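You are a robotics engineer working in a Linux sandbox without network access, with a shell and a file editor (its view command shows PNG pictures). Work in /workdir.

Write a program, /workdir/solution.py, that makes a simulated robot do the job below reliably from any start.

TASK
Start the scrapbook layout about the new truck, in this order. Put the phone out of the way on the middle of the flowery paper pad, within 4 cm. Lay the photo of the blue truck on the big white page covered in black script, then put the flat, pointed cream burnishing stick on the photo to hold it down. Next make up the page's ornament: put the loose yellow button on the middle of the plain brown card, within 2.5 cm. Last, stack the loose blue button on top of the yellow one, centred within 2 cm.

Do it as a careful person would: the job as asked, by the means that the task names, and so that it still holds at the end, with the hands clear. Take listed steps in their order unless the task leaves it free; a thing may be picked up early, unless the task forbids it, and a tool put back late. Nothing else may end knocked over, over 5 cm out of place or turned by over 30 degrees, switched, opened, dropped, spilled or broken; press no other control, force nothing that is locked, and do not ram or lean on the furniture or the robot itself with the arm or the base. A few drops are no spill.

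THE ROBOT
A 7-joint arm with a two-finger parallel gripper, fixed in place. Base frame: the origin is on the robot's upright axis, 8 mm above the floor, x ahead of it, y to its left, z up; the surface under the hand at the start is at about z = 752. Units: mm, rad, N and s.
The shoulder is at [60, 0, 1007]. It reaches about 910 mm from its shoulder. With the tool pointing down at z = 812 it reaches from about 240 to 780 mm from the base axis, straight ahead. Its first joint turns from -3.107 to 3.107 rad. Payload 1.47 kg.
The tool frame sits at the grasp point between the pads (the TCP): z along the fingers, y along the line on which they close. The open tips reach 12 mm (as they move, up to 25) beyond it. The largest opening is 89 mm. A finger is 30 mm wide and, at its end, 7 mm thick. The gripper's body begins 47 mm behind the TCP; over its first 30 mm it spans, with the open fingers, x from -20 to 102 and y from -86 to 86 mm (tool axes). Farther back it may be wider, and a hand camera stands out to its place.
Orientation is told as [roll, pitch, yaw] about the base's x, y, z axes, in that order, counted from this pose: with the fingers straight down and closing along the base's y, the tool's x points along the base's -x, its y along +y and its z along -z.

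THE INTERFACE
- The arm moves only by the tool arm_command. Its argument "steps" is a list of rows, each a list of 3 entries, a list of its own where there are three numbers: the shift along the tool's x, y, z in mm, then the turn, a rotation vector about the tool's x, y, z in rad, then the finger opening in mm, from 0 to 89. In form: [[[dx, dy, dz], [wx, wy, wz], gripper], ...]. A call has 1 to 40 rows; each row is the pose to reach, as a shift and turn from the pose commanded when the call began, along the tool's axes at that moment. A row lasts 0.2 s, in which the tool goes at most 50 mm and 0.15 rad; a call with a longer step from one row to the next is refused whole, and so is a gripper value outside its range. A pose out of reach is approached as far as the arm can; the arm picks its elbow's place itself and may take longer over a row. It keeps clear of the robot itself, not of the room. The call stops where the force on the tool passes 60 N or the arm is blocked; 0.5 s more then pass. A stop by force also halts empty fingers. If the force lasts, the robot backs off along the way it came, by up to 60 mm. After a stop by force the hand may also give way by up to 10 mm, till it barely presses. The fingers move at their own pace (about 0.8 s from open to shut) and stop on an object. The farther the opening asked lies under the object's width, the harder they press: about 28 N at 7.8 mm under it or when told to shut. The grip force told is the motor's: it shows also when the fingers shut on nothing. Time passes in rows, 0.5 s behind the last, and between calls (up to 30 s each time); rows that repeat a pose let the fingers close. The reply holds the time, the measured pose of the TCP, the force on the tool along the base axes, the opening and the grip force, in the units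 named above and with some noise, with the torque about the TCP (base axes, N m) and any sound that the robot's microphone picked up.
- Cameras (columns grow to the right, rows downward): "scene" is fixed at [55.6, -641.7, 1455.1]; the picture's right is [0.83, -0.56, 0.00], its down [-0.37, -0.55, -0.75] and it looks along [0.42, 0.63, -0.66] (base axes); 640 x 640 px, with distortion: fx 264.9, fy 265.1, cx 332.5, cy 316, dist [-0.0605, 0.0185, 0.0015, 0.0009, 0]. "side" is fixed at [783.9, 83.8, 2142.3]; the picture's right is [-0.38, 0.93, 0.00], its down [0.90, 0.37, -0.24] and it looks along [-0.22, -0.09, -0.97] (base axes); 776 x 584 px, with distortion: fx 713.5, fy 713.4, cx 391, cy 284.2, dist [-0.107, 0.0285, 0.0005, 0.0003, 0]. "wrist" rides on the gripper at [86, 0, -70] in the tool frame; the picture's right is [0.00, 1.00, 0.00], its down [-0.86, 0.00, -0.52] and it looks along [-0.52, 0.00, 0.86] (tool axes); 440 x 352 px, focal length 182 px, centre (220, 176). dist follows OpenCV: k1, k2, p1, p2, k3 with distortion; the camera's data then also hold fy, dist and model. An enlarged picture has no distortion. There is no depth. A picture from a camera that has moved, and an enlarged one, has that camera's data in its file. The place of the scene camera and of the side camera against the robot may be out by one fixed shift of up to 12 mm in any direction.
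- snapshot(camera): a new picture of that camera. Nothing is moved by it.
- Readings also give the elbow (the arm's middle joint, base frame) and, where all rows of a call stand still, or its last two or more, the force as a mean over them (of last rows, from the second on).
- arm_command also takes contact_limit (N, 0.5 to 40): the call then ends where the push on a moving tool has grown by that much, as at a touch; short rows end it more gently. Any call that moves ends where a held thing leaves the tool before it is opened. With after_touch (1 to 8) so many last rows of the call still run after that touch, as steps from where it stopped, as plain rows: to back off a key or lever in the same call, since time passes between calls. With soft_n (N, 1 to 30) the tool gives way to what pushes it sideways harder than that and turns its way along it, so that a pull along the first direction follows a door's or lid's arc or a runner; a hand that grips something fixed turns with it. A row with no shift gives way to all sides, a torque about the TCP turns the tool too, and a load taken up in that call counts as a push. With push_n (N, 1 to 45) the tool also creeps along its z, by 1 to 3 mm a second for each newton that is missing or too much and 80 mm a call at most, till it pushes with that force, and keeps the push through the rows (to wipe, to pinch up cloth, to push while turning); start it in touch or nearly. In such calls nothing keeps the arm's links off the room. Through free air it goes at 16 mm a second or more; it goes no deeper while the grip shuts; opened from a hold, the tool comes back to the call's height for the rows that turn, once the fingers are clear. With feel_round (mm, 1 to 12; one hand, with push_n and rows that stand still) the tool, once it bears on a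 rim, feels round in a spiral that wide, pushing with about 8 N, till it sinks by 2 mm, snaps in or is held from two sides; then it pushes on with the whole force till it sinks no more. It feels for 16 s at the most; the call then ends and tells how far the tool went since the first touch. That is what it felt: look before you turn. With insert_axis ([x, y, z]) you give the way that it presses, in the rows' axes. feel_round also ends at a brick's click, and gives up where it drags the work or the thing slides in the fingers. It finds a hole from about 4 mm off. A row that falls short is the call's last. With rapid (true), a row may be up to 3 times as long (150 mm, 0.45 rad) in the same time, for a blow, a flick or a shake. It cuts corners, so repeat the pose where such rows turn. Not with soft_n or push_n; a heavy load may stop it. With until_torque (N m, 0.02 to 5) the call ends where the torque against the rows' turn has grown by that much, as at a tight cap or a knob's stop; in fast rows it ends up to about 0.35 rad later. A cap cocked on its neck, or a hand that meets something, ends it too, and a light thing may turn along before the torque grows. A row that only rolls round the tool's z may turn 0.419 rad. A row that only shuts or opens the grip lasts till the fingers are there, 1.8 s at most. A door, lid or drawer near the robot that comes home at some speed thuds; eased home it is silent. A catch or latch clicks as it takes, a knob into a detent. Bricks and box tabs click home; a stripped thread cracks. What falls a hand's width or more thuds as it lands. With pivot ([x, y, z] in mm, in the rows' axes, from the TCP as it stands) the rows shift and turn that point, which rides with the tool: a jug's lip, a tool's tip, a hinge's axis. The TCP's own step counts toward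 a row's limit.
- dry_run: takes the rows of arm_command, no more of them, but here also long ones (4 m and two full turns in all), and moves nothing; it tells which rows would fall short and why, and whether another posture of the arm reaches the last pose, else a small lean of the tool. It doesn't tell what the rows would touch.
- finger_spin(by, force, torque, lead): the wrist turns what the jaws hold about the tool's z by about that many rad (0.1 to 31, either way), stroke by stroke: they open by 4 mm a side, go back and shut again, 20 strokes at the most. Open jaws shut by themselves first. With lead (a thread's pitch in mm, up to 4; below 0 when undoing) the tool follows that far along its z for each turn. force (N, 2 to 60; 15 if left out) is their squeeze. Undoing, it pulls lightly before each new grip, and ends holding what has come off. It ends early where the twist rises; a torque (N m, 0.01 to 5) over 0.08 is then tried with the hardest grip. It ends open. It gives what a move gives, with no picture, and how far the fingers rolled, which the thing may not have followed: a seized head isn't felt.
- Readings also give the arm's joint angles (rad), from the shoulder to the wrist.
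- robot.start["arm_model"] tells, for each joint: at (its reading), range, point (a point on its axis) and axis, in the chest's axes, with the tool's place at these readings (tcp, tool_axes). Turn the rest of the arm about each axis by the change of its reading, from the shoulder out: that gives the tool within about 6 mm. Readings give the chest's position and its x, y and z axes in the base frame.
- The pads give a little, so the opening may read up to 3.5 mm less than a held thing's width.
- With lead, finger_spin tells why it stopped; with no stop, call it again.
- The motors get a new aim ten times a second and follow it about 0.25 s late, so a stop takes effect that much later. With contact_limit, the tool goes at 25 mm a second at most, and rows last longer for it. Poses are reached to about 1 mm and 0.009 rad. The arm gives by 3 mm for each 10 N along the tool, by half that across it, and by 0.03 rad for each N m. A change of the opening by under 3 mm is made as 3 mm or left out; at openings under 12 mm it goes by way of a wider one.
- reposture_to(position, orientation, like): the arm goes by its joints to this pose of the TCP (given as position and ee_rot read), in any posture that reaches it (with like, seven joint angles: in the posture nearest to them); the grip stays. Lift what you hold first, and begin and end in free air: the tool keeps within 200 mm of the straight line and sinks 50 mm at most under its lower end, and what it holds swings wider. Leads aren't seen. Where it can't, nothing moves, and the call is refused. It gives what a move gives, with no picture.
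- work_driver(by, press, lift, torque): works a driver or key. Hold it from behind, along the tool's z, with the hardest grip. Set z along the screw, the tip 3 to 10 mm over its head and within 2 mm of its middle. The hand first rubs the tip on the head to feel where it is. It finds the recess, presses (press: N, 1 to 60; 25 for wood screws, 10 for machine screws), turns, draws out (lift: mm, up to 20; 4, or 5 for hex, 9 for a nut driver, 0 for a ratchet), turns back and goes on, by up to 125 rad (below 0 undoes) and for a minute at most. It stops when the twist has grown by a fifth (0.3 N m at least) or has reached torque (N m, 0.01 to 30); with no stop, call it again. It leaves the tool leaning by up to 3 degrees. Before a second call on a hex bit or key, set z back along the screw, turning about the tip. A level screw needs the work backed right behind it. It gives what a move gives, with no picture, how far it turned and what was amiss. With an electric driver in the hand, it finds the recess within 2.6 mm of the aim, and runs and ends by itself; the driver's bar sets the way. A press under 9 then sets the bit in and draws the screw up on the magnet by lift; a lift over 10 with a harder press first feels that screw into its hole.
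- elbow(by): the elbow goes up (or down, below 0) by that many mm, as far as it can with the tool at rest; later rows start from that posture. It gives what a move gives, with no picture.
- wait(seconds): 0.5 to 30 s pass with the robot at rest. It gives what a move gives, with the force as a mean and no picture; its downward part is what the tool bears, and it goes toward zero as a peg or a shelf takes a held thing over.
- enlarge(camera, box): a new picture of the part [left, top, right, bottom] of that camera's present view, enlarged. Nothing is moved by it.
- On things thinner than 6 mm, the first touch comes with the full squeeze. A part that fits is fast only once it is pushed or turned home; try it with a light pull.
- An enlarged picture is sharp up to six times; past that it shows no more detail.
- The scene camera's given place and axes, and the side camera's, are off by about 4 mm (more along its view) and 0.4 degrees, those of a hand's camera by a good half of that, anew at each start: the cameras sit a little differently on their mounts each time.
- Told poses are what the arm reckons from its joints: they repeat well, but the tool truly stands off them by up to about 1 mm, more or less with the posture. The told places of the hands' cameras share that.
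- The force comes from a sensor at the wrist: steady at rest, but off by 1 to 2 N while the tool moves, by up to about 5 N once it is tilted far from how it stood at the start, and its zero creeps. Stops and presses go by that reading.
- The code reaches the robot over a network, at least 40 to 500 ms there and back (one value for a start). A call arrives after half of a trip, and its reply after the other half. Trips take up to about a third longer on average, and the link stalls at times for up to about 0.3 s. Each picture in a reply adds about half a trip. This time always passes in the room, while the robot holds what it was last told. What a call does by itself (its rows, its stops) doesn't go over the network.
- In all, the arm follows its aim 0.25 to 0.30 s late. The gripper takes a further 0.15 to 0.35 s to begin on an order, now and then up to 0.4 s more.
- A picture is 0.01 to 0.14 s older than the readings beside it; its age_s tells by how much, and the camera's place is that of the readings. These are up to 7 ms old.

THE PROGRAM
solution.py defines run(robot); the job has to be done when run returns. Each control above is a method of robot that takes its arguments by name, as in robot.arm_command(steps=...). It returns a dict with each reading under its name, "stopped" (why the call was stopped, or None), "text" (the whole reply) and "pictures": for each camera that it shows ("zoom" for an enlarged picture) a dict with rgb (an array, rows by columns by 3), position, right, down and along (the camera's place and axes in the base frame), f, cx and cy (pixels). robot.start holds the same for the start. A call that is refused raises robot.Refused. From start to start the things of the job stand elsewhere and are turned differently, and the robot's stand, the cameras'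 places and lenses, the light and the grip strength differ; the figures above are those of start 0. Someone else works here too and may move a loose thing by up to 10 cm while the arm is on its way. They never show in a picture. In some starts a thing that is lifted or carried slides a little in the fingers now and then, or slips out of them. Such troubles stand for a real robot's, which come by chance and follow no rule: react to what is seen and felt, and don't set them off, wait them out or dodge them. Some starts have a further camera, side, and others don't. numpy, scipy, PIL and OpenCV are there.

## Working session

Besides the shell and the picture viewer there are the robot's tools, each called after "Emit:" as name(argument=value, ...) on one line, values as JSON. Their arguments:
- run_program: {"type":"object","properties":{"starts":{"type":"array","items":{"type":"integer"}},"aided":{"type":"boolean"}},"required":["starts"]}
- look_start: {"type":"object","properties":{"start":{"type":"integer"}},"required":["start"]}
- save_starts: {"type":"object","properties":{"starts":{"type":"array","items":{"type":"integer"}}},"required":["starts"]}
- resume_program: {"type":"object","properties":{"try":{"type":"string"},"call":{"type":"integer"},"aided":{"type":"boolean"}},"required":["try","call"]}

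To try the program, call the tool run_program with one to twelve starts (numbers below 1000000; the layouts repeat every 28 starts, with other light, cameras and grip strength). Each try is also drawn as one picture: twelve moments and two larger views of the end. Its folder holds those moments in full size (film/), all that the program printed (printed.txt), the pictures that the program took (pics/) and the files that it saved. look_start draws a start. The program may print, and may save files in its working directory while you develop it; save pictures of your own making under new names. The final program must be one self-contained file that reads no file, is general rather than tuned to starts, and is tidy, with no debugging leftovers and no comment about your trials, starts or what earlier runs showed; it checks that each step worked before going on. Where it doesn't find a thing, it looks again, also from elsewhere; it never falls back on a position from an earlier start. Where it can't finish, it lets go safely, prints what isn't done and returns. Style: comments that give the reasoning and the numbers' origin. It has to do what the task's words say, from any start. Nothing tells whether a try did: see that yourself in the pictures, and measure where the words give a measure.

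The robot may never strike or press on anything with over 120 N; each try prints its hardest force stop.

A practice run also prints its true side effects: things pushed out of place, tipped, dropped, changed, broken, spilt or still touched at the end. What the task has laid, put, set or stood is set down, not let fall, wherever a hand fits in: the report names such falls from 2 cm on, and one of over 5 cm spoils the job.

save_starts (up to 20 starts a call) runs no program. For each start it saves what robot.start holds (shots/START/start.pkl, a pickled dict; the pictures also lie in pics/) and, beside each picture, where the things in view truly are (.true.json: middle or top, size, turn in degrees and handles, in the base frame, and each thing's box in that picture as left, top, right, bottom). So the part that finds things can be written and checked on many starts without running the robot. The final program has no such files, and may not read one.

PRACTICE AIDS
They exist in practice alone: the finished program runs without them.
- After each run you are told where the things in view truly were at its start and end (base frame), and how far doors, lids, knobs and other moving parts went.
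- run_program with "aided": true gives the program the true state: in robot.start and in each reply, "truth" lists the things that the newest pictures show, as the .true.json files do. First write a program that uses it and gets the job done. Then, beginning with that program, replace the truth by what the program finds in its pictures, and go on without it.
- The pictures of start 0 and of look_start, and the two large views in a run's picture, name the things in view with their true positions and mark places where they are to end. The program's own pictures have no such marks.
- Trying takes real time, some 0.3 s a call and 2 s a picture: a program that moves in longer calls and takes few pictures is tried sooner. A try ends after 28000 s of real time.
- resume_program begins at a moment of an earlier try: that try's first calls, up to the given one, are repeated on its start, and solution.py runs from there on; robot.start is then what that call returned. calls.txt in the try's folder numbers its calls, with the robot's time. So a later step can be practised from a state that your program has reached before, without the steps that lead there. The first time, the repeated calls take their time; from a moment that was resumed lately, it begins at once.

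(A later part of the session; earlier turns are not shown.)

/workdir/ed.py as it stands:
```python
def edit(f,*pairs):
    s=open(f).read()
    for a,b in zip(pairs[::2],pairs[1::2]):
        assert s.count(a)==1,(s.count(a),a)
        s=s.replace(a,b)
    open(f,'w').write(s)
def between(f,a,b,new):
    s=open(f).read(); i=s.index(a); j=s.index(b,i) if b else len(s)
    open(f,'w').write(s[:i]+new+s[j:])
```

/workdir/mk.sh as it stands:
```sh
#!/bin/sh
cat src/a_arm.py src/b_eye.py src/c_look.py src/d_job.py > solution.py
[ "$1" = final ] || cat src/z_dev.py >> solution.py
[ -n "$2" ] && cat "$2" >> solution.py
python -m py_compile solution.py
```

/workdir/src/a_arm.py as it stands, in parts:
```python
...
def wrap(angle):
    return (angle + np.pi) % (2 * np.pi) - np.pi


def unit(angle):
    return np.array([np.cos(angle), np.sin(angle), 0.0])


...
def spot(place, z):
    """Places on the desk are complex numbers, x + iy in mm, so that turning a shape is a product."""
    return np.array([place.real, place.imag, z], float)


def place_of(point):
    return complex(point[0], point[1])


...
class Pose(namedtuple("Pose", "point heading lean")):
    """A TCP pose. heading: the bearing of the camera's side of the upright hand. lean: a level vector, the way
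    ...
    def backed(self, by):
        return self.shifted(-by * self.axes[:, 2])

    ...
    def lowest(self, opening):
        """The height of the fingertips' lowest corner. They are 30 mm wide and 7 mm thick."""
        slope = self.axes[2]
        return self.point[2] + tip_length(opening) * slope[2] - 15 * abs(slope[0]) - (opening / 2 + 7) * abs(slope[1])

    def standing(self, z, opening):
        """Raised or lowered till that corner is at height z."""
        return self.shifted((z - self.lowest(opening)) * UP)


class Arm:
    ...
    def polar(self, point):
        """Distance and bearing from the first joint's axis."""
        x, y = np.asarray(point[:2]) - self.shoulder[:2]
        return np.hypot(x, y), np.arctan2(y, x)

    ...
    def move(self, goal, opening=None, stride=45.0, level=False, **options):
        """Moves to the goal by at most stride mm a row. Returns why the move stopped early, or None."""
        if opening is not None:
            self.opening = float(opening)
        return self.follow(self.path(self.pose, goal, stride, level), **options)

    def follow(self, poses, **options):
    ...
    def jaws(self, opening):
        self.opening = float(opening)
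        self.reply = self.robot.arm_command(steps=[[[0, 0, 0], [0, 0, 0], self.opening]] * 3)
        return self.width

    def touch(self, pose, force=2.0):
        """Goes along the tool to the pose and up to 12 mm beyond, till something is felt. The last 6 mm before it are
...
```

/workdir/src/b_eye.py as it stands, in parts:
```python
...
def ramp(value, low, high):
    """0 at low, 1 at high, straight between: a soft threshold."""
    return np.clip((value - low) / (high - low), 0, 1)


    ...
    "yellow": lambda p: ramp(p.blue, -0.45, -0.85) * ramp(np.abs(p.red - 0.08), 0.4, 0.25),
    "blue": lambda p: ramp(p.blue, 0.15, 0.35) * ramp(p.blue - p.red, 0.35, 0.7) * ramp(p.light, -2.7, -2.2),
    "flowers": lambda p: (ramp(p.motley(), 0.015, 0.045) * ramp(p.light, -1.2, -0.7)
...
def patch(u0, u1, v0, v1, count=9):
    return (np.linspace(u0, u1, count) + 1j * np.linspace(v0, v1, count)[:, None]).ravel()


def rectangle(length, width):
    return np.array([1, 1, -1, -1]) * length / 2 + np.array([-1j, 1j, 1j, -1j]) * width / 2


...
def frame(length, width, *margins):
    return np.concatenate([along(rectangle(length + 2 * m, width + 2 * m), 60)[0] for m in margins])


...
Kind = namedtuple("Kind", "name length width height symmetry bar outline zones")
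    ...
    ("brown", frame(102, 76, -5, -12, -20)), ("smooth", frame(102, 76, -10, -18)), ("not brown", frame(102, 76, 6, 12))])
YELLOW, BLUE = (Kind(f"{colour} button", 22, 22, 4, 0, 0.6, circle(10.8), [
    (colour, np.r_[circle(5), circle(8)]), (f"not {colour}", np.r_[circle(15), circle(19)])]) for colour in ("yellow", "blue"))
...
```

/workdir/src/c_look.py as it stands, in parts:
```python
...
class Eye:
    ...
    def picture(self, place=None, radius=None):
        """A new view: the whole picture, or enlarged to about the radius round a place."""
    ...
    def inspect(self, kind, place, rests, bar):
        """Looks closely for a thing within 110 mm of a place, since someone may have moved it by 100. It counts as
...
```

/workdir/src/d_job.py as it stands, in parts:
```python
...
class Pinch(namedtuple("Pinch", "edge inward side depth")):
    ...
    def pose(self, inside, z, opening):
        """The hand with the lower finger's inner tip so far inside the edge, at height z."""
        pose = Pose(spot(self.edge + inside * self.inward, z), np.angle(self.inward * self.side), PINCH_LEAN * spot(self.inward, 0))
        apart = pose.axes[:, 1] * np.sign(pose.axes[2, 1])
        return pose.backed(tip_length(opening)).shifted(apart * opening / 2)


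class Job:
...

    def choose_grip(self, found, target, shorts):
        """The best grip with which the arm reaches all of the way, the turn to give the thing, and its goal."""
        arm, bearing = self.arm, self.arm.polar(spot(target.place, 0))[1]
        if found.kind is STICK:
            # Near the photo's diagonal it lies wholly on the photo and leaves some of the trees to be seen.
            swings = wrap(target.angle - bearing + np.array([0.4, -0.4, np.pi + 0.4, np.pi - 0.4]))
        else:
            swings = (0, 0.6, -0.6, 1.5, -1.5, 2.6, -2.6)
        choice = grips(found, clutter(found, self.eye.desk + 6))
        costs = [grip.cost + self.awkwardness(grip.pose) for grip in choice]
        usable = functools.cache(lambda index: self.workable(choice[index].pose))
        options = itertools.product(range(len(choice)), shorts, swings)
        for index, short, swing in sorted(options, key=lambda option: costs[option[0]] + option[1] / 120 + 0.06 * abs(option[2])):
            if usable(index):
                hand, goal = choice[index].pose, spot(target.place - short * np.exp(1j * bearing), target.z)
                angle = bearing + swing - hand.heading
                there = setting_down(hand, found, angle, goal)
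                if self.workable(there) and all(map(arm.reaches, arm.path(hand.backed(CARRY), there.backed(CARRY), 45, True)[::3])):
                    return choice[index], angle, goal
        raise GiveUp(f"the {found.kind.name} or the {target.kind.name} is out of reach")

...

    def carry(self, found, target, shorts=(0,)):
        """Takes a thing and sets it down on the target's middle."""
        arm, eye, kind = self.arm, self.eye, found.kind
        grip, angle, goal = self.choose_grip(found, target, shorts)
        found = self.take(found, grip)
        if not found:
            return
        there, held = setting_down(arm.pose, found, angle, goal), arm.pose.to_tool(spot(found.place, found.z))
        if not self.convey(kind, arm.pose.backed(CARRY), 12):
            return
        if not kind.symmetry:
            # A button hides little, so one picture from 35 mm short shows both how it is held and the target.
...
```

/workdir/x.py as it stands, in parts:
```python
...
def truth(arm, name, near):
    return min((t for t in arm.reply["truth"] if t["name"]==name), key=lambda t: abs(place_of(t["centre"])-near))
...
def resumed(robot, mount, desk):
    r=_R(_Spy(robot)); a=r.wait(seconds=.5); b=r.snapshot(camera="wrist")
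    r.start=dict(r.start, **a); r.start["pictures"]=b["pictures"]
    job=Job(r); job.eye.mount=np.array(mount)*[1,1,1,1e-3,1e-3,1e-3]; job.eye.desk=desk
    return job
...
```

View /workdir/v/a.png

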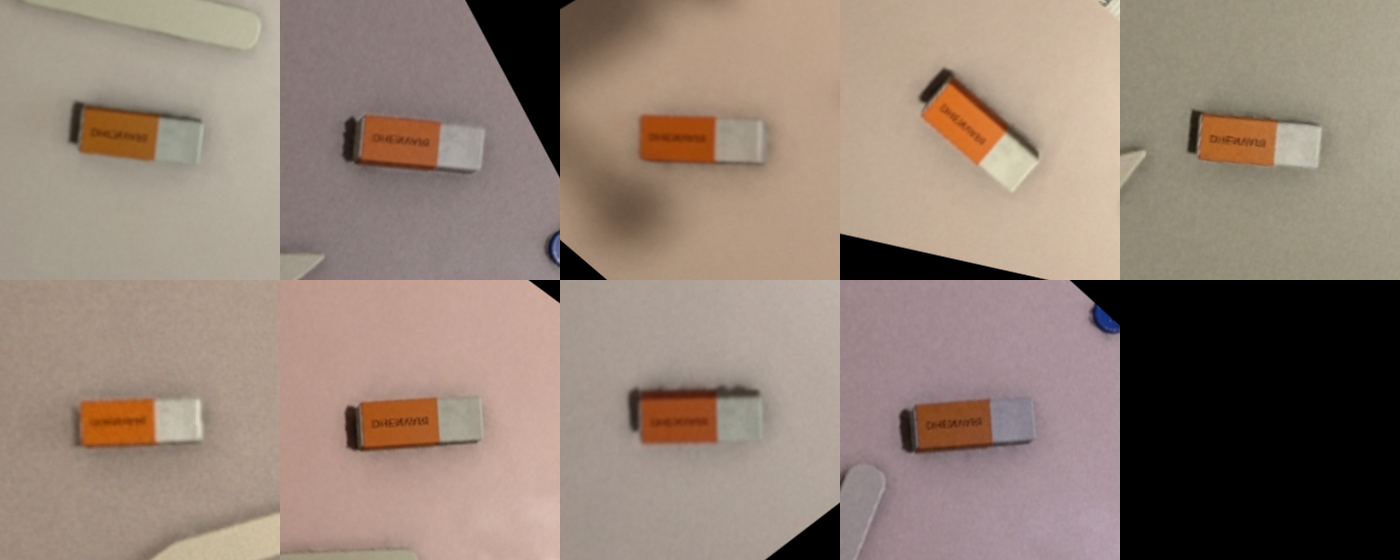

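```bash
cd /workdir && python - <<'EOF'
from ed import *
edit('src/b_eye.py','''    "blue": lambda''','''    "orange": lambda p: ramp(p.red, 0.15, 0.3) * ramp(p.blue, -0.15, -0.35),
    "blue": lambda''','''YELLOW, BLUE = (''','''ERASER = Kind("eraser", 62, 23, 11, 1, 0.35, rectangle(62, 23), [
    ("orange", patch(-27, 3, -7, 7)), ("not orange", np.r_[patch(12, 28, -7, 7), frame(62, 23, 8)])])
YELLOW, BLUE = (''')
EOF
cat > x1.py <<'EOF'
def run(robot):
    job=resumed(robot,[1.,4.4,-4.1,4.8,-1.,-.3],759.1); arm,eye=job.arm,job.eye
    eye.beneath=lambda *a:None
    at_=602+26j; e=505-45j
    for trial,(shove,top,tail) in enumerate([(3,1.05,((-4,20),(-12,17))),(3,1.05,((-4,20),(-12,17))),(4,1.2,((-12,20),)),(4,1.2,((-12,20),))]):
        er=eye.inspect(ERASER,e,(0,),.2); e=er.place
        n=1j*np.exp(1j*er.angle); n*=np.sign(n.imag)*(1,-1)[trial%2]
        wall=er.place+11.5*n
        b=eye.inspect(YELLOW,at_,(0,),.3)
        if not b: print('lost'); return
        job.carry(b,b._replace(place=wall+19*n,z=eye.desk),swings=wrap(er.angle-arm.polar(spot(wall,0))[1]+np.array([0,np.pi]))+np.pi/2)
        def P(u,z): return Pose(spot(wall+(u+15)*n,0),np.angle(-n),np.zeros(3)).standing(z,0)
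        def rep(s):
            t=truth(arm,'button',wall); p=truth(arm,'eraser',wall)
            print(s,np.round((place_of(t['centre'])-wall)/n),t['centre'][2]-759,t['tilt'],round(((place_of(p['centre'])-e)/n).real),end=' | ')
            return place_of(t['centre'])
        print(round(er.score,2),end=' ')
        if abs(rep('set')-wall-19*n)>6: at_=rep(''); print(); continue
        arm.move(P(37,eye.desk+30),0); arm.touch(P(37,eye.desk)); z0=arm.pose.lowest(0)
        arm.move(P(37,z0+.5),stride=3); arm.move(P(20.5,z0+.5),stride=3); rep('w')
        A=np.linspace(0,top,16)[1:]
        for part in (A[:5],A[5:10],A[10:]):
            arm.follow([P(.5+20*np.cos(a)-shove*a,z0+.5+22*np.sin(a)) for a in part]); rep(round(part[-1],1))
        for u,z in tail: arm.move(P(u,z0+z),stride=3); rep(u)
        arm.move(arm.pose.backed(50)); at_=rep('end'); eye.picture(wall,60); print(truth(arm,'eraser',wall)['yaw'])
EOF
python - <<'EOF'
from ed import *
edit('src/d_job.py','def choose_grip(self, found, target, shorts):','def choose_grip(self, found, target, shorts, swings):','''        else:
            swings = (0, 0.6, -0.6, 1.5, -1.5, 2.6, -2.6)
''','','def carry(self, found, target, shorts=(0,)):','def carry(self, found, target, shorts=(0,), swings=(0, 0.6, -0.6, 1.5, -1.5, 2.6, -2.6)):','self.choose_grip(found, target, shorts)','self.choose_grip(found, target, shorts, swings)')
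EOF
cat exp_arm.py x1.py > x.py; ./mk.sh dev x.py
```

```text
(no output)
```

Emit:
resume_program(try="022_start10", call=119, aided=true)

```text
start 10: the program ran to its end; ended at 442 s after 115 calls; force stops 0; side effects: button yellow tipped; picture: runs/025_start10/film.png
truly, at the start (base frame, mm): phone middle [503.0, -249.0, 766.0], turned -75.0 degrees; paper pad middle [768.0, 119.0, 763.0], turned -92.0 degrees; truck photo middle [505.0, -45.0, 771.0], its own corners [[432.0, 10.0, 770.0], [426.0, -91.0, 770.0], [578.0, -101.0, 770.0], [584.0, 1.0, 770.0]], 100% lying open; script scrapbook page middle [525.0, -288.0, 760.0], its own corners [[378.0, -130.0, 760.0], [367.0, -435.0, 760.0], [672.0, -445.0, 760.0], [682.0, -141.0, 760.0]], 100% lying open; paper burnisher middle [569.0, 14.0, 763.0], turned -16.0 degrees; button middle [743.0, -256.0, 761.0], turned -38.0 degrees; kraft card middle [414.0, 169.0, 760.0], its own corners [[363.0, 206.0, 760.0], [363.0, 130.0, 760.0], [465.0, 131.0, 760.0], [464.0, 207.0, 760.0]], 100% lying open; button middle [729.0, -3.0, 761.0], turned 107.0 degrees; stamp cleaning pad lid middle [802.0, -248.0, 771.0], turned -92.0 degrees; stamp cleaning pad middle [802.0, -248.0, 766.0], turned -92.0 degrees; teal ink pad lid middle [806.0, -153.0, 771.0], turned -92.0 degrees; teal ink pad middle [806.0, -153.0, 766.0], turned -92.0 degrees; journaling pen middle [768.0, -406.0, 764.0], turned -89.0 degrees; black ink pad lid middle [810.0, -58.0, 771.0], turned -92.0 degrees; black ink pad middle [810.0, -58.0, 766.0], turned -92.0 degrees; pink dotted paper middle [575.0, 131.0, 761.0], its own corners [[495.0, 202.0, 761.0], [504.0, 50.0, 761.0], [656.0, 60.0, 761.0], [647.0, 212.0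, 761.0]], 100% lying open
truly, at the end (base frame, mm): phone middle [766.0, 119.0, 772.0], turned -80.0 degrees; paper pad middle [768.0, 119.0, 763.0], turned -92.0 degrees; truck photo middle [527.0, -294.0, 760.0], its own corners [[451.0, -243.0, 760.0], [451.0, -344.0, 760.0], [603.0, -345.0, 760.0], [604.0, -243.0, 760.0]], 100% lying open; script scrapbook page middle [525.0, -289.0, 760.0], its own corners [[378.0, -132.0, 760.0], [367.0, -436.0, 760.0], [672.0, -447.0, 760.0], [682.0, -142.0, 760.0]], 100% lying open; paper burnisher middle [522.0, -290.0, 764.0], turned -23.0 degrees; button middle [506.0, -66.0, 761.0], turned -28.0 degrees; kraft card middle [414.0, 169.0, 760.0], its own corners [[363.0, 206.0, 760.0], [363.0, 130.0, 760.0], [465.0, 131.0, 760.0], [464.0, 207.0, 760.0]], 100% lying open; button middle [729.0, -3.0, 761.0], turned 107.0 degrees; eraser middle [505.0, -44.0, 765.0], turned -3.0 degrees; pink dotted paper middle [575.0, 131.0, 761.0], its own corners [[495.0, 202.0, 761.0], [504.0, 50.0, 761.0], [656.0, 60.0, 761.0], [647.0, 212.0, 761.0]], 100% lying open; green sprig paper middle [582.0, 139.0, 760.0], its own corners [[507.0, 217.0, 760.0], [504.0, 64.0, 760.0], [656.0, 61.0, 760.0], [660.0, 213.0, 760.0]], 100% lying open; yellow check paper middle [588.0, 147.0, 760.0], its own corners [[521.0, 231.0, 760.0], [504.0, 79.0, 760.0], [655.0, 62.0, 760.0], [672.0, 214.0, 760.0]], 100% lying open; black ink pad lid middle [810.0, -58.0, 771.0], turned -92.0 degrees; black ink pad middle [810.0, -58.0, 766.0], turned -92.0 degrees; teal ink pad lid middle [806.0, -153.0, 771.0], turned -92.0 degrees; teal ink pad middle [806.0, -153.0, 766.0], turned -92.0 degrees
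truly, parts that move: paper pad's cover turns from 0 (shut) to 180 (open) degrees: -0 at the start, -0 to -0 on the way, -0 at the end; embossing crank turns from 0 (shut) to 1440 (open) degrees: 0 at the start, 0 to 0 on the way, 0 at the end
0.83 set (20+1j) 2.0 180 1 | w (10+0j) 2.0 180 0 | 0.4 (10+0j) 2.0 180 0 | 0.7 (10+0j) 2.0 180 0 | 1.0 (10+0j) 2.0 180 0 | -4 (10+0j) 2.0 180 0 | -12 (10+0j) 2.0 180 0 | end (10+0j) 2.0 180 0 | -2.0
0.75 set (17+0j) 2.0 180 0 | w (10+0j) 2.0 180 0 | 0.4 (9+1j) 2.0 180 -1 | 0.7 (9+1j) 2.0 180 -1 | 1.0 (9+1j) 2.0 180 -1 | -4 (9+1j) 2.0 180 -1 | -12 (9+1j) 2.0 180 -1 | end (9+1j) 2.0 180 -1 | -2.0
0.76 set (-33-1j) 2.0 180 0 |  (-33-1j) 2.0 180 0 | 
0.77 set (19+1j) 2.0 180 0 | w (9-0j) 2.0 180 -1 | 0.4 (9+1j) 2.0 180 -1 | 0.8 (9+1j) 2.0 180 -1 | 1.2 (9+1j) 2.0 180 -1 | -12 (9+1j) 2.0 180 -1 | end (9+1j) 2.0 180 -1 | -3.0
```

```bash
cd /workdir && grep -v truth runs/025_start10/log.txt | grep -B7 -A1 "take.*None" | cut -c1-200; python - <<'EOF'
from ed import *
edit('x1.py',"[(3,1.05,((-4,20),(-12,17))),(3,1.05,((-4,20),(-12,17))),(4,1.2,((-12,20),)),(4,1.2,((-12,20),))]","[(8,1.05,((-10,20),(-20,17))),(6,1.05,((-8,20),(-18,17))),(10,1.2,((-22,20),)),(8,1.2,((-20,20),))]",
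"(1,-1)[trial%2]","(1,1,-1,-1)[trial]",
"arm.move(P(37,z0+.5),stride=3); arm.move(P(20.5,z0+.5),stride=3); rep('w')","arm.move(P(37,z0+.3),stride=3); arm.move(P(24,z0+.3),stride=3); rep('w')",
"A=np.linspace(0,top,16)[1:]","A=np.linspace(0,1,16)**1.5*top; pre=[P(u,z0+.3) for u in(23,22,21)]",
"for part in (A[:5],A[5:10],A[10:]):","for part in (A[:7],A[7:12],A[12:]):",
"arm.follow([P(.5+20*np.cos(a)-shove*a,z0+.5+22*np.sin(a)) for a in part]);","arm.follow(pre+[P(20*np.cos(a)-shove*np.sqrt(a),z0+.3+21*np.sin(a)) for a in part]); pre=[];")
EOF
cat exp_arm.py x1.py > x.py; ./mk.sh dev x.py
```

```text
#73 spy eraser 505,-46 110 [0] -> <eraser 505.7,-45.1 a358 z770.1 s0.76> 
#75 spy yellow button 506,-67 110 [0] -> <yellow button 504.5,-66.5 a0 z763.1 s0.90> 
#75 choose_grip <yellow button 504.5,-66.5 a0 z763.1 s0.90> <yellow button 506.8,-14.6 a0 z759.1 s0.90> [0] [1.6 -1.5] -> [G(P(507,-70,784.3 h5.24 l0.00,0.00) c0.32) -6.8 [506.8 -14.6 759.1]] 
#78 spy yellow button 504,-67 15 [0.0] -> <yellow button 504.3,-67.1 a0 z763.1 s0.93> 
#80 touch P(507,-71,783.4 h5.24 l0.00,0.00) -> None at P(507,-71,795.1 h-1.04 l-0.00,0.00) low 770.8 w 38.0
#81 jaws 38 -> 38.0 
#82 miss P(507,-71,784.3 h5.24 l0.00,0.00) 38 -> None 
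#82 take <yellow button 504.5,-66.5 a0 z763.1 s0.90> G(P(507,-70,784.3 h5.24 l0.00,0.00) c0.32) -> None 
#82 carry <yellow button 504.5,-66.5 a0 z763.1 s0.90> <yellow button 506.8,-14.6 a0 z759.1 s0.90> -> None 
```

Emit:
resume_program(try="022_start10", call=119, aided=true)

```text
start 10: the program ran to its end; ended at 405 s after 93 calls; force stops 0; side effects: button yellow tipped; picture: runs/026_start10/film.png
truly, at the start (base frame, mm): phone middle [503.0, -249.0, 766.0], turned -75.0 degrees; paper pad middle [768.0, 119.0, 763.0], turned -92.0 degrees; truck photo middle [505.0, -45.0, 771.0], its own corners [[432.0, 10.0, 770.0], [426.0, -91.0, 770.0], [578.0, -101.0, 770.0], [584.0, 1.0, 770.0]], 100% lying open; script scrapbook page middle [525.0, -288.0, 760.0], its own corners [[378.0, -130.0, 760.0], [367.0, -435.0, 760.0], [672.0, -445.0, 760.0], [682.0, -141.0, 760.0]], 100% lying open; paper burnisher middle [569.0, 14.0, 763.0], turned -16.0 degrees; button middle [743.0, -256.0, 761.0], turned -38.0 degrees; kraft card middle [414.0, 169.0, 760.0], its own corners [[363.0, 206.0, 760.0], [363.0, 130.0, 760.0], [465.0, 131.0, 760.0], [464.0, 207.0, 760.0]], 100% lying open; button middle [729.0, -3.0, 761.0], turned 107.0 degrees; stamp cleaning pad lid middle [802.0, -248.0, 771.0], turned -92.0 degrees; stamp cleaning pad middle [802.0, -248.0, 766.0], turned -92.0 degrees; teal ink pad lid middle [806.0, -153.0, 771.0], turned -92.0 degrees; teal ink pad middle [806.0, -153.0, 766.0], turned -92.0 degrees; journaling pen middle [768.0, -406.0, 764.0], turned -89.0 degrees; black ink pad lid middle [810.0, -58.0, 771.0], turned -92.0 degrees; black ink pad middle [810.0, -58.0, 766.0], turned -92.0 degrees; pink dotted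 paper middle [575.0, 131.0, 761.0], its own corners [[495.0, 202.0, 761.0], [504.0, 50.0, 761.0], [656.0, 60.0, 761.0], [647.0, 212.0, 761.0]], 100% lying open
truly, at the end (base frame, mm): phone middle [766.0, 119.0, 772.0], turned -80.0 degrees; paper pad middle [768.0, 119.0, 763.0], turned -92.0 degrees; truck photo middle [527.0, -294.0, 760.0], its own corners [[451.0, -243.0, 760.0], [451.0, -344.0, 760.0], [603.0, -345.0, 760.0], [604.0, -243.0, 760.0]], 100% lying open; script scrapbook page middle [525.0, -289.0, 760.0], its own corners [[378.0, -132.0, 760.0], [367.0, -436.0, 760.0], [672.0, -447.0, 760.0], [682.0, -142.0, 760.0]], 100% lying open; paper burnisher middle [522.0, -290.0, 764.0], turned -23.0 degrees; button middle [510.0, -67.0, 761.0], turned -28.0 degrees; kraft card middle [414.0, 169.0, 760.0], its own corners [[363.0, 206.0, 760.0], [363.0, 130.0, 760.0], [465.0, 131.0, 760.0], [464.0, 207.0, 760.0]], 100% lying open; button middle [729.0, -3.0, 761.0], turned 107.0 degrees; eraser middle [506.0, -45.0, 765.0], turned -1.0 degrees; pink dotted paper middle [575.0, 131.0, 761.0], its own corners [[495.0, 202.0, 761.0], [504.0, 50.0, 761.0], [656.0, 60.0, 761.0], [647.0, 212.0, 761.0]], 100% lying open; green sprig paper middle [582.0, 139.0, 760.0], its own corners [[507.0, 217.0, 760.0], [504.0, 64.0, 760.0], [656.0, 61.0, 760.0], [660.0, 213.0, 760.0]], 100% lying open; yellow check paper middle [588.0, 147.0, 760.0], its own corners [[521.0, 231.0, 760.0], [504.0, 79.0, 760.0], [655.0, 62.0, 760.0], [672.0, 214.0, 760.0]], 100% lying open; black ink pad lid middle [810.0, -58.0, 771.0], turned -92.0 degrees; black ink pad middle [810.0, -58.0, 766.0], turned -92.0 degrees; teal ink pad lid middle [806.0, -153.0, 771.0], turned -92.0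 degrees; teal ink pad middle [806.0, -153.0, 766.0], turned -92.0 degrees
truly, parts that move: paper pad's cover turns from 0 (shut) to 180 (open) degrees: -0 at the start, -0 to -0 on the way, -0 at the end; embossing crank turns from 0 (shut) to 1440 (open) degrees: 0 at the start, 0 to 0 on the way, 0 at the end
0.84 set (22-0j) 2.0 180 0 | w (13-1j) 2.0 180 0 | 0.3 (7-1j) 2.0 180 -4 | 0.7 (7-1j) 2.0 180 -4 | 1.0 (7-1j) 2.0 180 -4 | -10 (7-1j) 2.0 180 -4 | -20 (7-1j) 2.0 180 -4 | end (7-1j) 2.0 180 -4 | -2.0
0.76 set (11-2j) 2.0 180 0 |  (11-2j) 2.0 180 0 | 
0.76 set (16+3j) 2.0 180 0 | w (13+3j) 2.0 180 0 | 0.3 (5+4j) 2.0 180 -4 | 0.8 (5+4j) 2.0 180 -4 | 1.2 (5+4j) 2.0 180 -4 | -22 (5+4j) 2.0 180 -4 | end (5+4j) 2.0 180 -4 | -2.0
0.78 set (11+4j) 2.0 180 0 |  (11+4j) 2.0 180 0 |
```

```bash
cd /workdir && cat > x1.py <<'EOF'
def run(robot):
    job=resumed(robot,[1.,4.4,-4.1,4.8,-1.,-.3],759.1); arm,eye=job.arm,job.eye
    for trial,(mode,shove,dz) in enumerate([('pad',6,-.3),('pad',10,-.7),('out',6,0),('side',6,-.3)]):
        arm.jaws({'pad':89}.get(mode,0))
        er=truth(arm,'eraser',0); e=place_of(er['centre']); b=place_of(truth(arm,'button',e)['centre'])
        n=1j*np.exp(1j*np.radians(er['yaw'])); n*=np.sign(((b-e)/n).real)
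        wall=e+11.5*n+1j*n*((b-e)/n).imag
        h=wrap(2*np.angle(1j*n))/2
        def P(u,z): return Pose(spot(wall+(u+{'pad':-44.4,'out':7,'side':15}[mode])*n,0),np.angle(-n) if mode=='side' else h,np.zeros(3)).standing(z,arm.width)
        def rep(s):
            t=truth(arm,'button',wall); p=truth(arm,'eraser',wall)
            print(s,np.round((place_of(t['centre'])-wall)/n),t['centre'][2]-759,t['tilt'],round(((place_of(p['centre'])-e)/n).real),end=' | ')
            return t
        print(mode,end=' ')
        arm.move(P(30,eye.desk+30)); arm.touch(P(30,eye.desk)); z0=arm.pose.lowest(arm.width)+dz
        arm.move(P(30,z0),stride=3); arm.move(P(24,z0),stride=3); rep('w')
        A=np.linspace(0,1,16)**1.5*1.1; pre=[P(u,z0) for u in(23,22,21)]
        for part in (A[:7],A[7:12],A[12:]):
            arm.follow(pre+[P(20*np.cos(a)-shove*np.sqrt(a),z0+20*np.sin(a)) for a in part]); pre=[]; t=rep(round(part[-1],1))
            if t['tilt'] in(0,180): break
        else:
            arm.move(P(-18,z0+18),stride=3)
        arm.move(arm.pose.backed(30)); t=rep('end'); print()
        if t['centre'][2]>762: break
    print(t); eye.picture(place_of(t['centre']),20)
EOF
cat exp_arm.py x1.py > x.py; ./mk.sh dev x.py; tail -1 runs/026_start10/calls.txt
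```

```text
212 405.3 s arm_command
```

Emit:
resume_program(try="026_start10", call=212, aided=true)

```text
start 10: the program ran to its end; ended at 460 s after 35 calls; force stops 0; side effects: button yellow tipped; picture: runs/027_start10/film.png
truly, at the start (base frame, mm): phone middle [503.0, -249.0, 766.0], turned -75.0 degrees; paper pad middle [768.0, 119.0, 763.0], turned -92.0 degrees; truck photo middle [505.0, -45.0, 771.0], its own corners [[432.0, 10.0, 770.0], [426.0, -91.0, 770.0], [578.0, -101.0, 770.0], [584.0, 1.0, 770.0]], 100% lying open; script scrapbook page middle [525.0, -288.0, 760.0], its own corners [[378.0, -130.0, 760.0], [367.0, -435.0, 760.0], [672.0, -445.0, 760.0], [682.0, -141.0, 760.0]], 100% lying open; paper burnisher middle [569.0, 14.0, 763.0], turned -16.0 degrees; button middle [743.0, -256.0, 761.0], turned -38.0 degrees; kraft card middle [414.0, 169.0, 760.0], its own corners [[363.0, 206.0, 760.0], [363.0, 130.0, 760.0], [465.0, 131.0, 760.0], [464.0, 207.0, 760.0]], 100% lying open; button middle [729.0, -3.0, 761.0], turned 107.0 degrees; stamp cleaning pad lid middle [802.0, -248.0, 771.0], turned -92.0 degrees; stamp cleaning pad middle [802.0, -248.0, 766.0], turned -92.0 degrees; teal ink pad lid middle [806.0, -153.0, 771.0], turned -92.0 degrees; teal ink pad middle [806.0, -153.0, 766.0], turned -92.0 degrees; journaling pen middle [768.0, -406.0, 764.0], turned -89.0 degrees; black ink pad lid middle [810.0, -58.0, 771.0], turned -92.0 degrees; black ink pad middle [810.0, -58.0, 766.0], turned -92.0 degrees; pink dotted paper middle [575.0, 131.0, 761.0], its own corners [[495.0, 202.0, 761.0], [504.0, 50.0, 761.0], [656.0, 60.0, 761.0], [647.0, 212.0, 761.0]], 100% lying open
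truly, at the end (base frame, mm): phone middle [766.0, 119.0, 772.0], turned -80.0 degrees; paper pad middle [768.0, 119.0, 763.0], turned -92.0 degrees; truck photo middle [527.0, -294.0, 760.0], its own corners [[451.0, -243.0, 760.0], [451.0, -344.0, 760.0], [603.0, -345.0, 760.0], [604.0, -243.0, 760.0]], 100% lying open; script scrapbook page middle [525.0, -289.0, 760.0], its own corners [[378.0, -132.0, 760.0], [367.0, -436.0, 760.0], [672.0, -447.0, 760.0], [682.0, -142.0, 760.0]], 100% lying open; paper burnisher middle [522.0, -290.0, 764.0], turned -23.0 degrees; button middle [507.0, -46.0, 761.0], turned -29.0 degrees; kraft card middle [414.0, 169.0, 760.0], its own corners [[363.0, 206.0, 760.0], [363.0, 130.0, 760.0], [465.0, 131.0, 760.0], [464.0, 207.0, 760.0]], 100% lying open; button middle [729.0, -3.0, 761.0], turned 107.0 degrees; eraser middle [506.0, -24.0, 765.0], turned -3.0 degrees; pink dotted paper middle [575.0, 131.0, 761.0], its own corners [[495.0, 202.0, 761.0], [504.0, 50.0, 761.0], [656.0, 60.0, 761.0], [647.0, 212.0, 761.0]], 100% lying open; green sprig paper middle [582.0, 139.0, 760.0], its own corners [[507.0, 217.0, 760.0], [504.0, 64.0, 760.0], [656.0, 61.0, 760.0], [660.0, 213.0, 760.0]], 100% lying open; yellow check paper middle [588.0, 147.0, 760.0], its own corners [[521.0, 231.0, 760.0], [504.0, 79.0, 760.0], [655.0, 62.0, 760.0], [672.0, 214.0, 760.0]], 100% lying open; black ink pad lid middle [810.0, -58.0, 771.0], turned -92.0 degrees; black ink pad middle [810.0, -58.0, 766.0], turned -92.0 degrees; teal ink pad lid middle [806.0, -153.0, 771.0], turned -92.0 degrees; teal ink pad middle [806.0, -153.0, 766.0], turned -92.0 degrees
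truly, parts that move: paper pad's cover turns from 0 (shut) to 180 (open) degrees: -0 at the start, -0 to -0 on the way, -0 at the end; embossing crank turns from 0 (shut) to 1440 (open) degrees: 0 at the start, 0 to 0 on the way, 0 at the end
pad w (10-0j) 2.0 180 0 | 0.3 (5+1j) 2.0 180 -5 | end (5+1j) 2.0 180 -5 | 
pad w (10-0j) 2.0 180 0 | 0.3 (2-1j) 2.0 180 -7 | end (2-1j) 2.0 180 -7 | 
out w (9+0j) 2.0 180 0 | 0.3 (7+1j) 2.0 180 -3 | end (7+1j) 2.0 180 -3 | 
side w (10-0j) 2.0 180 0 | 0.3 (5-0j) 2.0 180 -5 | end (5-0j) 2.0 180 -5 | 
{'name': 'button', 'centre': [507.0, -46.0, 761.0], 'size': [22.0, 21.0, 4.0], 'yaw': -29.0, 'tilt': 180, 'foot_top_z': [760.0, 763.0]}
```

```bash
cd /workdir && cat > x1.py <<'EOF'
def run(robot):
    job=resumed(robot,[1.,4.4,-4.1,4.8,-1.,-.3],759.1); arm,eye=job.arm,job.eye
    b=743-256j; ends=[410+40j,690-100j]; k=0; tilt=0
    for trial in range(24):
        grip,h=((0,27),(19,27))[trial%2]
        def P(p,z): return Pose(spot(p,0),arm.polar(spot(p,0))[1],np.zeros(3)).standing(z,22)
        t=truth(arm,'button',b); b=place_of(t['centre']); z=t['centre'][2]-2
        arm.move(P(b,z+20),36); arm.move(P(b,z-.3),stride=4); arm.jaws(grip)
        if arm.width<20.5: print('miss',end=' '); arm.jaws(36); arm.move(arm.pose.backed(30)); continue
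        goal=max(ends,key=lambda e:abs(e-b))
        why=arm.move(P(b,759+h),stride=12) or arm.move(P(goal,759+h),stride=20) or arm.move(P(goal,759),stride=4)
        b=place_of(arm.pose.point); w=arm.width; arm.jaws(36); arm.move(P(b,790)); t=truth(arm,'button',b)
        print((grip,h,w,t['tilt'],np.round(place_of(t['centre'])-b)) if why or w<20.5 else '.',end=' ')
        b=place_of(t['centre'])
EOF
cat exp_arm.py x1.py > x.py; ./mk.sh dev x.py
```

```text
(no output)
```

Emit:
resume_program(try="022_start10", call=95, aided=true)

```text
start 10: the program ran to its end; ended at 390 s after 122 calls; force stops 0; side effects: none; picture: runs/028_start10/film.png
truly, at the start (base frame, mm): phone middle [503.0, -249.0, 766.0], turned -75.0 degrees; paper pad middle [768.0, 119.0, 763.0], turned -92.0 degrees; truck photo middle [505.0, -45.0, 771.0], its own corners [[432.0, 10.0, 770.0], [426.0, -91.0, 770.0], [578.0, -101.0, 770.0], [584.0, 1.0, 770.0]], 100% lying open; script scrapbook page middle [525.0, -288.0, 760.0], its own corners [[378.0, -130.0, 760.0], [367.0, -435.0, 760.0], [672.0, -445.0, 760.0], [682.0, -141.0, 760.0]], 100% lying open; paper burnisher middle [569.0, 14.0, 763.0], turned -16.0 degrees; button middle [743.0, -256.0, 761.0], turned -38.0 degrees; kraft card middle [414.0, 169.0, 760.0], its own corners [[363.0, 206.0, 760.0], [363.0, 130.0, 760.0], [465.0, 131.0, 760.0], [464.0, 207.0, 760.0]], 100% lying open; button middle [729.0, -3.0, 761.0], turned 107.0 degrees; stamp cleaning pad lid middle [802.0, -248.0, 771.0], turned -92.0 degrees; stamp cleaning pad middle [802.0, -248.0, 766.0], turned -92.0 degrees; teal ink pad lid middle [806.0, -153.0, 771.0], turned -92.0 degrees; teal ink pad middle [806.0,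 -153.0, 766.0], turned -92.0 degrees; journaling pen middle [768.0, -406.0, 764.0], turned -89.0 degrees; black ink pad lid middle [810.0, -58.0, 771.0], turned -92.0 degrees; black ink pad middle [810.0, -58.0, 766.0], turned -92.0 degrees; pink dotted paper middle [575.0, 131.0, 761.0], its own corners [[495.0, 202.0, 761.0], [504.0, 50.0, 761.0], [656.0, 60.0, 761.0], [647.0, 212.0, 761.0]], 100% lying open
truly, at the end (base frame, mm): phone middle [766.0, 119.0, 772.0], turned -80.0 degrees; paper pad middle [768.0, 119.0, 763.0], turned -92.0 degrees; truck photo middle [527.0, -294.0, 760.0], its own corners [[451.0, -243.0, 760.0], [451.0, -344.0, 760.0], [603.0, -345.0, 760.0], [604.0, -243.0, 760.0]], 100% lying open; script scrapbook page middle [525.0, -289.0, 760.0], its own corners [[378.0, -132.0, 760.0], [367.0, -436.0, 760.0], [672.0, -447.0, 760.0], [682.0, -142.0, 760.0]], 100% lying open; paper burnisher middle [522.0, -290.0, 764.0], turned -23.0 degrees; button middle [743.0, -256.0, 761.0], turned -38.0 degrees; kraft card middle [414.0, 169.0, 760.0], its own corners [[363.0, 206.0, 760.0], [363.0, 130.0, 760.0], [465.0, 131.0, 760.0], [464.0, 207.0, 760.0]], 100% lying open; button middle [729.0, -3.0, 761.0], turned 107.0 degrees; stamp cleaning pad lid middle [802.0, -248.0, 771.0], turned -92.0 degrees; stamp cleaning pad middle [802.0, -248.0, 766.0], turned -92.0 degrees; teal ink pad lid middle [806.0, -153.0, 771.0], turned -92.0 degrees; teal ink pad middle [806.0, -153.0, 766.0], turned -92.0 degrees; journaling pen middle [768.0, -406.0, 764.0], turned -89.0 degrees; pencil middle [797.0, -417.0, 763.0], turned -93.0 degrees; stylus middle [826.0, -409.0, 764.0], turned -91.0 degrees; black ink pad lid middle [810.0, -58.0, 771.0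], turned -92.0 degrees
truly, parts that move: embossing crank turns from 0 (shut) to 1440 (open) degrees: 0 at the start, 0 to 0 on the way, 0 at the end; paper pad's cover turns from 0 (shut) to 180 (open) degrees: -0 at the start, -0 to -0 on the way, -0 at the end; punch lever turns from 0 (shut) to 12 (open) degrees: -0 at the start, -0 to -0 on the way, -0 at the end; embossing folder's lid turns from 0 (shut) to 110 (open) degrees: -0 at the start, -0 to -0 on the way, -0 at the end; embossing folder slides from 0 (shut) to 200 (open) mm: 0 at the start, 0 to 0 on the way, 0 at the end
miss miss miss miss miss miss miss miss miss miss miss miss miss miss miss miss miss miss miss miss miss miss miss miss
```

```bash
cd /workdir && grep -v truth runs/028_start10/log.txt | head -4 | cut -c1-250; grep "truth button" runs/028_start10/log.txt | head -3
```

```text
#3 MOVE P(743,-256,804.2 h-0.36 l0.00,0.00) None err 12.9 [-0.363, 1.363, 0.017, 0.3, -0.014, 1.459, -0.124] 35.2
#4 MOVE P(743,-256,783.9 h-0.36 l0.00,0.00) None err 14.3 [-0.361, 1.358, 0.012, 0.36, -0.01, 1.414, -0.051] 35.2
#5 jaws 0 -> 0.0 
#6 jaws 36 -> 36.0 
#1    truth button [743.0, -256.0, 761.0] -38.0 0
#1    truth button [729.0, -3.0, 761.0] 107.0 0
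```

```bash
cd /workdir && python - <<'EOF'
from ed import *
edit('x1.py',"        def P(p,z): return Pose(spot(p,0),arm.polar(spot(p,0))[1],np.zeros(3)).standing(z,22)","        L=.06*(abs(b-60)>700)\n        def P(p,z): return Pose(spot(p+40*L,0),np.angle(p-60),L*unit(np.angle(p-60))).standing(z,22)")
EOF
cat exp_arm.py x1.py > x.py; ./mk.sh dev x.py
```

```text
(no output)
```

Emit:
resume_program(try="022_start10", call=95, aided=true)

```text
start 10: the program ran to its end; ended at 593 s after 190 calls; force stops 0; side effects: none; picture: runs/029_start10/film.png
truly, at the start (base frame, mm): phone middle [503.0, -249.0, 766.0], turned -75.0 degrees; paper pad middle [768.0, 119.0, 763.0], turned -92.0 degrees; truck photo middle [505.0, -45.0, 771.0], its own corners [[432.0, 10.0, 770.0], [426.0, -91.0, 770.0], [578.0, -101.0, 770.0], [584.0, 1.0, 770.0]], 100% lying open; script scrapbook page middle [525.0, -288.0, 760.0], its own corners [[378.0, -130.0, 760.0], [367.0, -435.0, 760.0], [672.0, -445.0, 760.0], [682.0, -141.0, 760.0]], 100% lying open; paper burnisher middle [569.0, 14.0, 763.0], turned -16.0 degrees; button middle [743.0, -256.0, 761.0], turned -38.0 degrees; kraft card middle [414.0, 169.0, 760.0], its own corners [[363.0, 206.0, 760.0], [363.0, 130.0, 760.0], [465.0, 131.0, 760.0], [464.0, 207.0, 760.0]], 100% lying open; button middle [729.0, -3.0, 761.0], turned 107.0 degrees; stamp cleaning pad lid middle [802.0, -248.0, 771.0], turned -92.0 degrees; stamp cleaning pad middle [802.0, -248.0, 766.0], turned -92.0 degrees; teal ink pad lid middle [806.0, -153.0, 771.0], turned -92.0 degrees; teal ink pad middle [806.0, -153.0, 766.0], turned -92.0 degrees; journaling pen middle [768.0, -406.0, 764.0], turned -89.0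 degrees; black ink pad lid middle [810.0, -58.0, 771.0], turned -92.0 degrees; black ink pad middle [810.0, -58.0, 766.0], turned -92.0 degrees; pink dotted paper middle [575.0, 131.0, 761.0], its own corners [[495.0, 202.0, 761.0], [504.0, 50.0, 761.0], [656.0, 60.0, 761.0], [647.0, 212.0, 761.0]], 100% lying open
truly, at the end (base frame, mm): phone middle [766.0, 119.0, 772.0], turned -80.0 degrees; paper pad middle [768.0, 119.0, 763.0], turned -92.0 degrees; truck photo middle [527.0, -294.0, 760.0], its own corners [[451.0, -243.0, 760.0], [451.0, -344.0, 760.0], [603.0, -345.0, 760.0], [604.0, -243.0, 760.0]], 100% lying open; script scrapbook page middle [525.0, -289.0, 760.0], its own corners [[378.0, -132.0, 760.0], [367.0, -436.0, 760.0], [672.0, -447.0, 760.0], [682.0, -142.0, 760.0]], 100% lying open; paper burnisher middle [522.0, -290.0, 764.0], turned -23.0 degrees; button middle [513.0, 7.0, 761.0], turned -25.0 degrees; kraft card middle [414.0, 169.0, 760.0], its own corners [[363.0, 206.0, 760.0], [363.0, 130.0, 760.0], [465.0, 131.0, 760.0], [464.0, 207.0, 760.0]], 100% lying open; button middle [729.0, -3.0, 761.0], turned 107.0 degrees; eraser middle [505.0, -45.0, 765.0], turned -2.0 degrees; pink dotted paper middle [575.0, 131.0, 761.0], its own corners [[495.0, 202.0, 761.0], [504.0, 50.0, 761.0], [656.0, 60.0, 761.0], [647.0, 212.0, 761.0]], 100% lying open; green sprig paper middle [582.0, 139.0, 760.0], its own corners [[507.0, 217.0, 760.0], [504.0, 64.0, 760.0], [656.0, 61.0, 760.0], [660.0, 213.0, 760.0]], 100% lying open; yellow check paper middle [588.0, 147.0, 760.0], its own corners [[521.0, 231.0, 760.0], [504.0, 79.0, 760.0], [655.0, 62.0, 760.0], [672.0, 214.0, 760.0]], 100% lying open; paper pad's cover middle [766.0, 119.0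, 766.0], turned to -0.0 degrees (shut 0.0, open 180.0); black ink pad lid middle [810.0, -58.0, 771.0], turned -92.0 degrees; black ink pad middle [810.0, -58.0, 766.0], turned -92.0 degrees; teal ink pad lid middle [806.0, -153.0, 771.0], turned -92.0 degrees
truly, parts that move: embossing crank turns from 0 (shut) to 1440 (open) degrees: 0 at the start, 0 to 0 on the way, 0 at the end; paper pad's cover turns from 0 (shut) to 180 (open) degrees: -0 at the start, -0 to -0 on the way, -0 at the end
. (19, 27, 18.8, 0, np.complex128(-38+20j)) . . . . . . . . . (19, 27, 18.8, 0, np.complex128(-41+18j)) . (19, 27, 18.0, 0, np.complex128(27-20j)) . . . . . . . . . (19, 27, 18.8, 0, np.complex128(-42+19j))
```

```bash
cd /workdir && cat > x1.py <<'EOF'
def run(robot):
    job=resumed(robot,[1.,4.4,-4.1,4.8,-1.,-.3],759.1); arm,eye=job.arm,job.eye
    b=743-256j; ends=[410+50j,690-70j]; R={}; t0=_time.time(); bad=0
    for trial in range(420):
        c=grip,h=((0,27),(19,27),(0,13))[trial%3]; r=R.setdefault(c,[0,[]])
        L=.06*(abs(b-60)>700)
        def P(p,z): return Pose(spot(p+40*L,0),np.angle(p-60),L*unit(np.angle(p-60))).standing(z,22)
        t=truth(arm,'button',b); b=place_of(t['centre']); z=t['centre'][2]-2; was=t['tilt']
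        if abs(place_of(arm.pose.point)-b)>4 or arm.pose.point[2]>800: arm.move(P(b,z+20),30)
        arm.move(P(b,z-.3),stride=6); arm.jaws(grip)
        if arm.width<20.5:
            bad+=1; arm.jaws(30); arm.move(arm.pose.backed(30))
            if bad>5: print('stuck',t); break
            continue
        bad=0; r[0]+=1; goal=max(ends,key=lambda e:abs(e-b))
        why=arm.move(P(b,759+h),stride=12) or arm.move(P(goal,759+h),stride=20) or arm.move(P(goal,759),stride=6)
        b=place_of(arm.pose.point); w=arm.width; arm.jaws(30)
        if why or w<20.5:
            arm.move(P(b,790)); t=truth(arm,'button',b)
            r[1].append(f"{abs(place_of(t['centre'])-b):.0f}"+('F' if abs(t['tilt']-was)>120 else 'E' if abs(t['tilt']-was)>25 else ''))
        b=place_of(truth(arm,'button',b)['centre'])
    for c,r in R.items(): print(c,r[0],' '.join(r[1]))
EOF
cat exp_arm.py x1.py > x.py; ./mk.sh dev x.py
```

```text
(no output)
```

Emit:
resume_program(try="022_start10", call=95, aided=true)

```text
start 10: the program ran to its end; ended at 3912 s after 1884 calls; force stops 0; side effects: button yellow tipped; picture: runs/030_start10/film.png
truly, at the start (base frame, mm): phone middle [503.0, -249.0, 766.0], turned -75.0 degrees; paper pad middle [768.0, 119.0, 763.0], turned -92.0 degrees; truck photo middle [505.0, -45.0, 771.0], its own corners [[432.0, 10.0, 770.0], [426.0, -91.0, 770.0], [578.0, -101.0, 770.0], [584.0, 1.0, 770.0]], 100% lying open; script scrapbook page middle [525.0, -288.0, 760.0], its own corners [[378.0, -130.0, 760.0], [367.0, -435.0, 760.0], [672.0, -445.0, 760.0], [682.0, -141.0, 760.0]], 100% lying open; paper burnisher middle [569.0, 14.0, 763.0], turned -16.0 degrees; button middle [743.0, -256.0, 761.0], turned -38.0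 degrees; kraft card middle [414.0, 169.0, 760.0], its own corners [[363.0, 206.0, 760.0], [363.0, 130.0, 760.0], [465.0, 131.0, 760.0], [464.0, 207.0, 760.0]], 100% lying open; button middle [729.0, -3.0, 761.0], turned 107.0 degrees; stamp cleaning pad lid middle [802.0, -248.0, 771.0], turned -92.0 degrees; stamp cleaning pad middle [802.0, -248.0, 766.0], turned -92.0 degrees; teal ink pad lid middle [806.0, -153.0, 771.0], turned -92.0 degrees; teal ink pad middle [806.0, -153.0, 766.0], turned -92.0 degrees; journaling pen middle [768.0, -406.0, 764.0], turned -89.0 degrees; black ink pad lid middle [810.0, -58.0, 771.0], turned -92.0 degrees; black ink pad middle [810.0, -58.0, 766.0], turned -92.0 degrees; pink dotted paper middle [575.0, 131.0, 761.0], its own corners [[495.0, 202.0, 761.0], [504.0, 50.0, 761.0], [656.0, 60.0, 761.0], [647.0, 212.0, 761.0]], 100% lying open
truly, at the end (base frame, mm): phone middle [766.0, 119.0, 772.0], turned -80.0 degrees; paper pad middle [768.0, 119.0, 763.0], turned -92.0 degrees; truck photo middle [527.0, -294.0, 760.0], its own corners [[451.0, -243.0, 760.0], [451.0, -344.0, 760.0], [603.0, -345.0, 760.0], [604.0, -243.0, 760.0]], 100% lying open; script scrapbook page middle [525.0, -289.0, 760.0], its own corners [[378.0, -132.0, 760.0], [367.0, -436.0, 760.0], [672.0, -447.0, 760.0], [682.0, -142.0, 760.0]], 100% lying open; paper burnisher middle [522.0, -290.0, 764.0], turned -23.0 degrees; button middle [689.0, -81.0, 770.0], turned 173.0 degrees; kraft card middle [414.0, 169.0, 760.0], its own corners [[363.0, 206.0, 760.0], [363.0, 130.0, 760.0], [465.0, 131.0, 760.0], [464.0, 207.0, 760.0]], 100% lying open; button middle [729.0, -3.0, 761.0], turned 107.0 degrees; black ink pad lid middle [810.0, -58.0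, 771.0], turned -92.0 degrees; black ink pad middle [810.0, -58.0, 766.0], turned -92.0 degrees; teal ink pad lid middle [806.0, -153.0, 771.0], turned -92.0 degrees; teal ink pad middle [806.0, -153.0, 766.0], turned -92.0 degrees; eraser middle [505.0, -45.0, 765.0], turned -2.0 degrees; stamp cleaning pad lid middle [802.0, -248.0, 771.0], turned -92.0 degrees; stamp cleaning pad middle [802.0, -248.0, 766.0], turned -92.0 degrees; paper pad's cover middle [766.0, 119.0, 766.0], turned to -0.0 degrees (shut 0.0, open 180.0)
truly, parts that move: embossing crank turns from 0 (shut) to 1440 (open) degrees: 0 at the start, 0 to 0 on the way, 0 at the end; paper pad's cover turns from 0 (shut) to 180 (open) degrees: -0 at the start, -0 to -0 on the way, -0 at the end
stuck {'name': 'button', 'centre': [689.0, -82.0, 770.0], 'size': [22.0, 21.0, 4.0], 'yaw': 172.0, 'tilt': 90, 'foot_top_z': [760.0, 781.0]}
(0, 27) 99 38 29 14 26 40 30 1 38 24 14 30 25 37 15 19 20 23 16F 42 17 3 15 29 37 14 40 21
(19, 27) 99 31 37 32 38 28 36 45 42 47 41 43 1 33 23 40 47 47
(0, 13) 99 24 56 25 36 45 23 50 56 42 60 32 20 28 53 37 53 9 36 14 28 54 36 56 47 3
```

```bash
cd /workdir; n=$(grep -n "truth button.* 90$" runs/030_start10/log.txt | head -1 | cut -d: -f1); sed -n "$((n-14)),$((n+2))p" runs/030_start10/log.txt | cut -c1-140; grep -c "jaws 19 -> 2[12]" runs/030_start10/log.txt; grep "jaws 19\|jaws 0" runs/030_start10/log.txt | awk '{print $3,$5}' | sort | uniq -c | tr '\n' ';'
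```

```text
#1825 jaws 19 -> 22.0 
#1826    truth button [598.0, -11.0, 788.0] -171.0 180
#1829 jaws 30 -> 29.6 
#1831 jaws 0 -> 22.0 
#1835 jaws 30 -> 29.6 
#1837 jaws 0 -> 22.0 
#1841 jaws 30 -> 29.6 
#1843 jaws 19 -> 22.0 
#1845    truth button [503.0, 28.0, 762.0] -177.0 178
#1845 MOVE P(690,-70,811.2 h-0.11 l0.00,-0.00) stopped in row 11: the held thing left the tool; the commanded pose is now the measured one e
#1846 jaws 30 -> 30.4 
#1850 jaws 0 -> 21.6 
#1851    truth button [503.0, 28.0, 773.0] -177.0 177
#1852    truth button [688.0, -71.0, 772.0] 172.0 177
#1854    truth button [689.0, -83.0, 770.0] 173.0 90
#1854 jaws 30 -> 30.4 
#1857 jaws 0 -> 3.6 
99
     34 0 21.2;    149 0 21.6;     15 0 22.0;      4 0 3.6;      2 19 18.8;      1 19 21.2;     90 19 21.6;      8 19 22.0;
```

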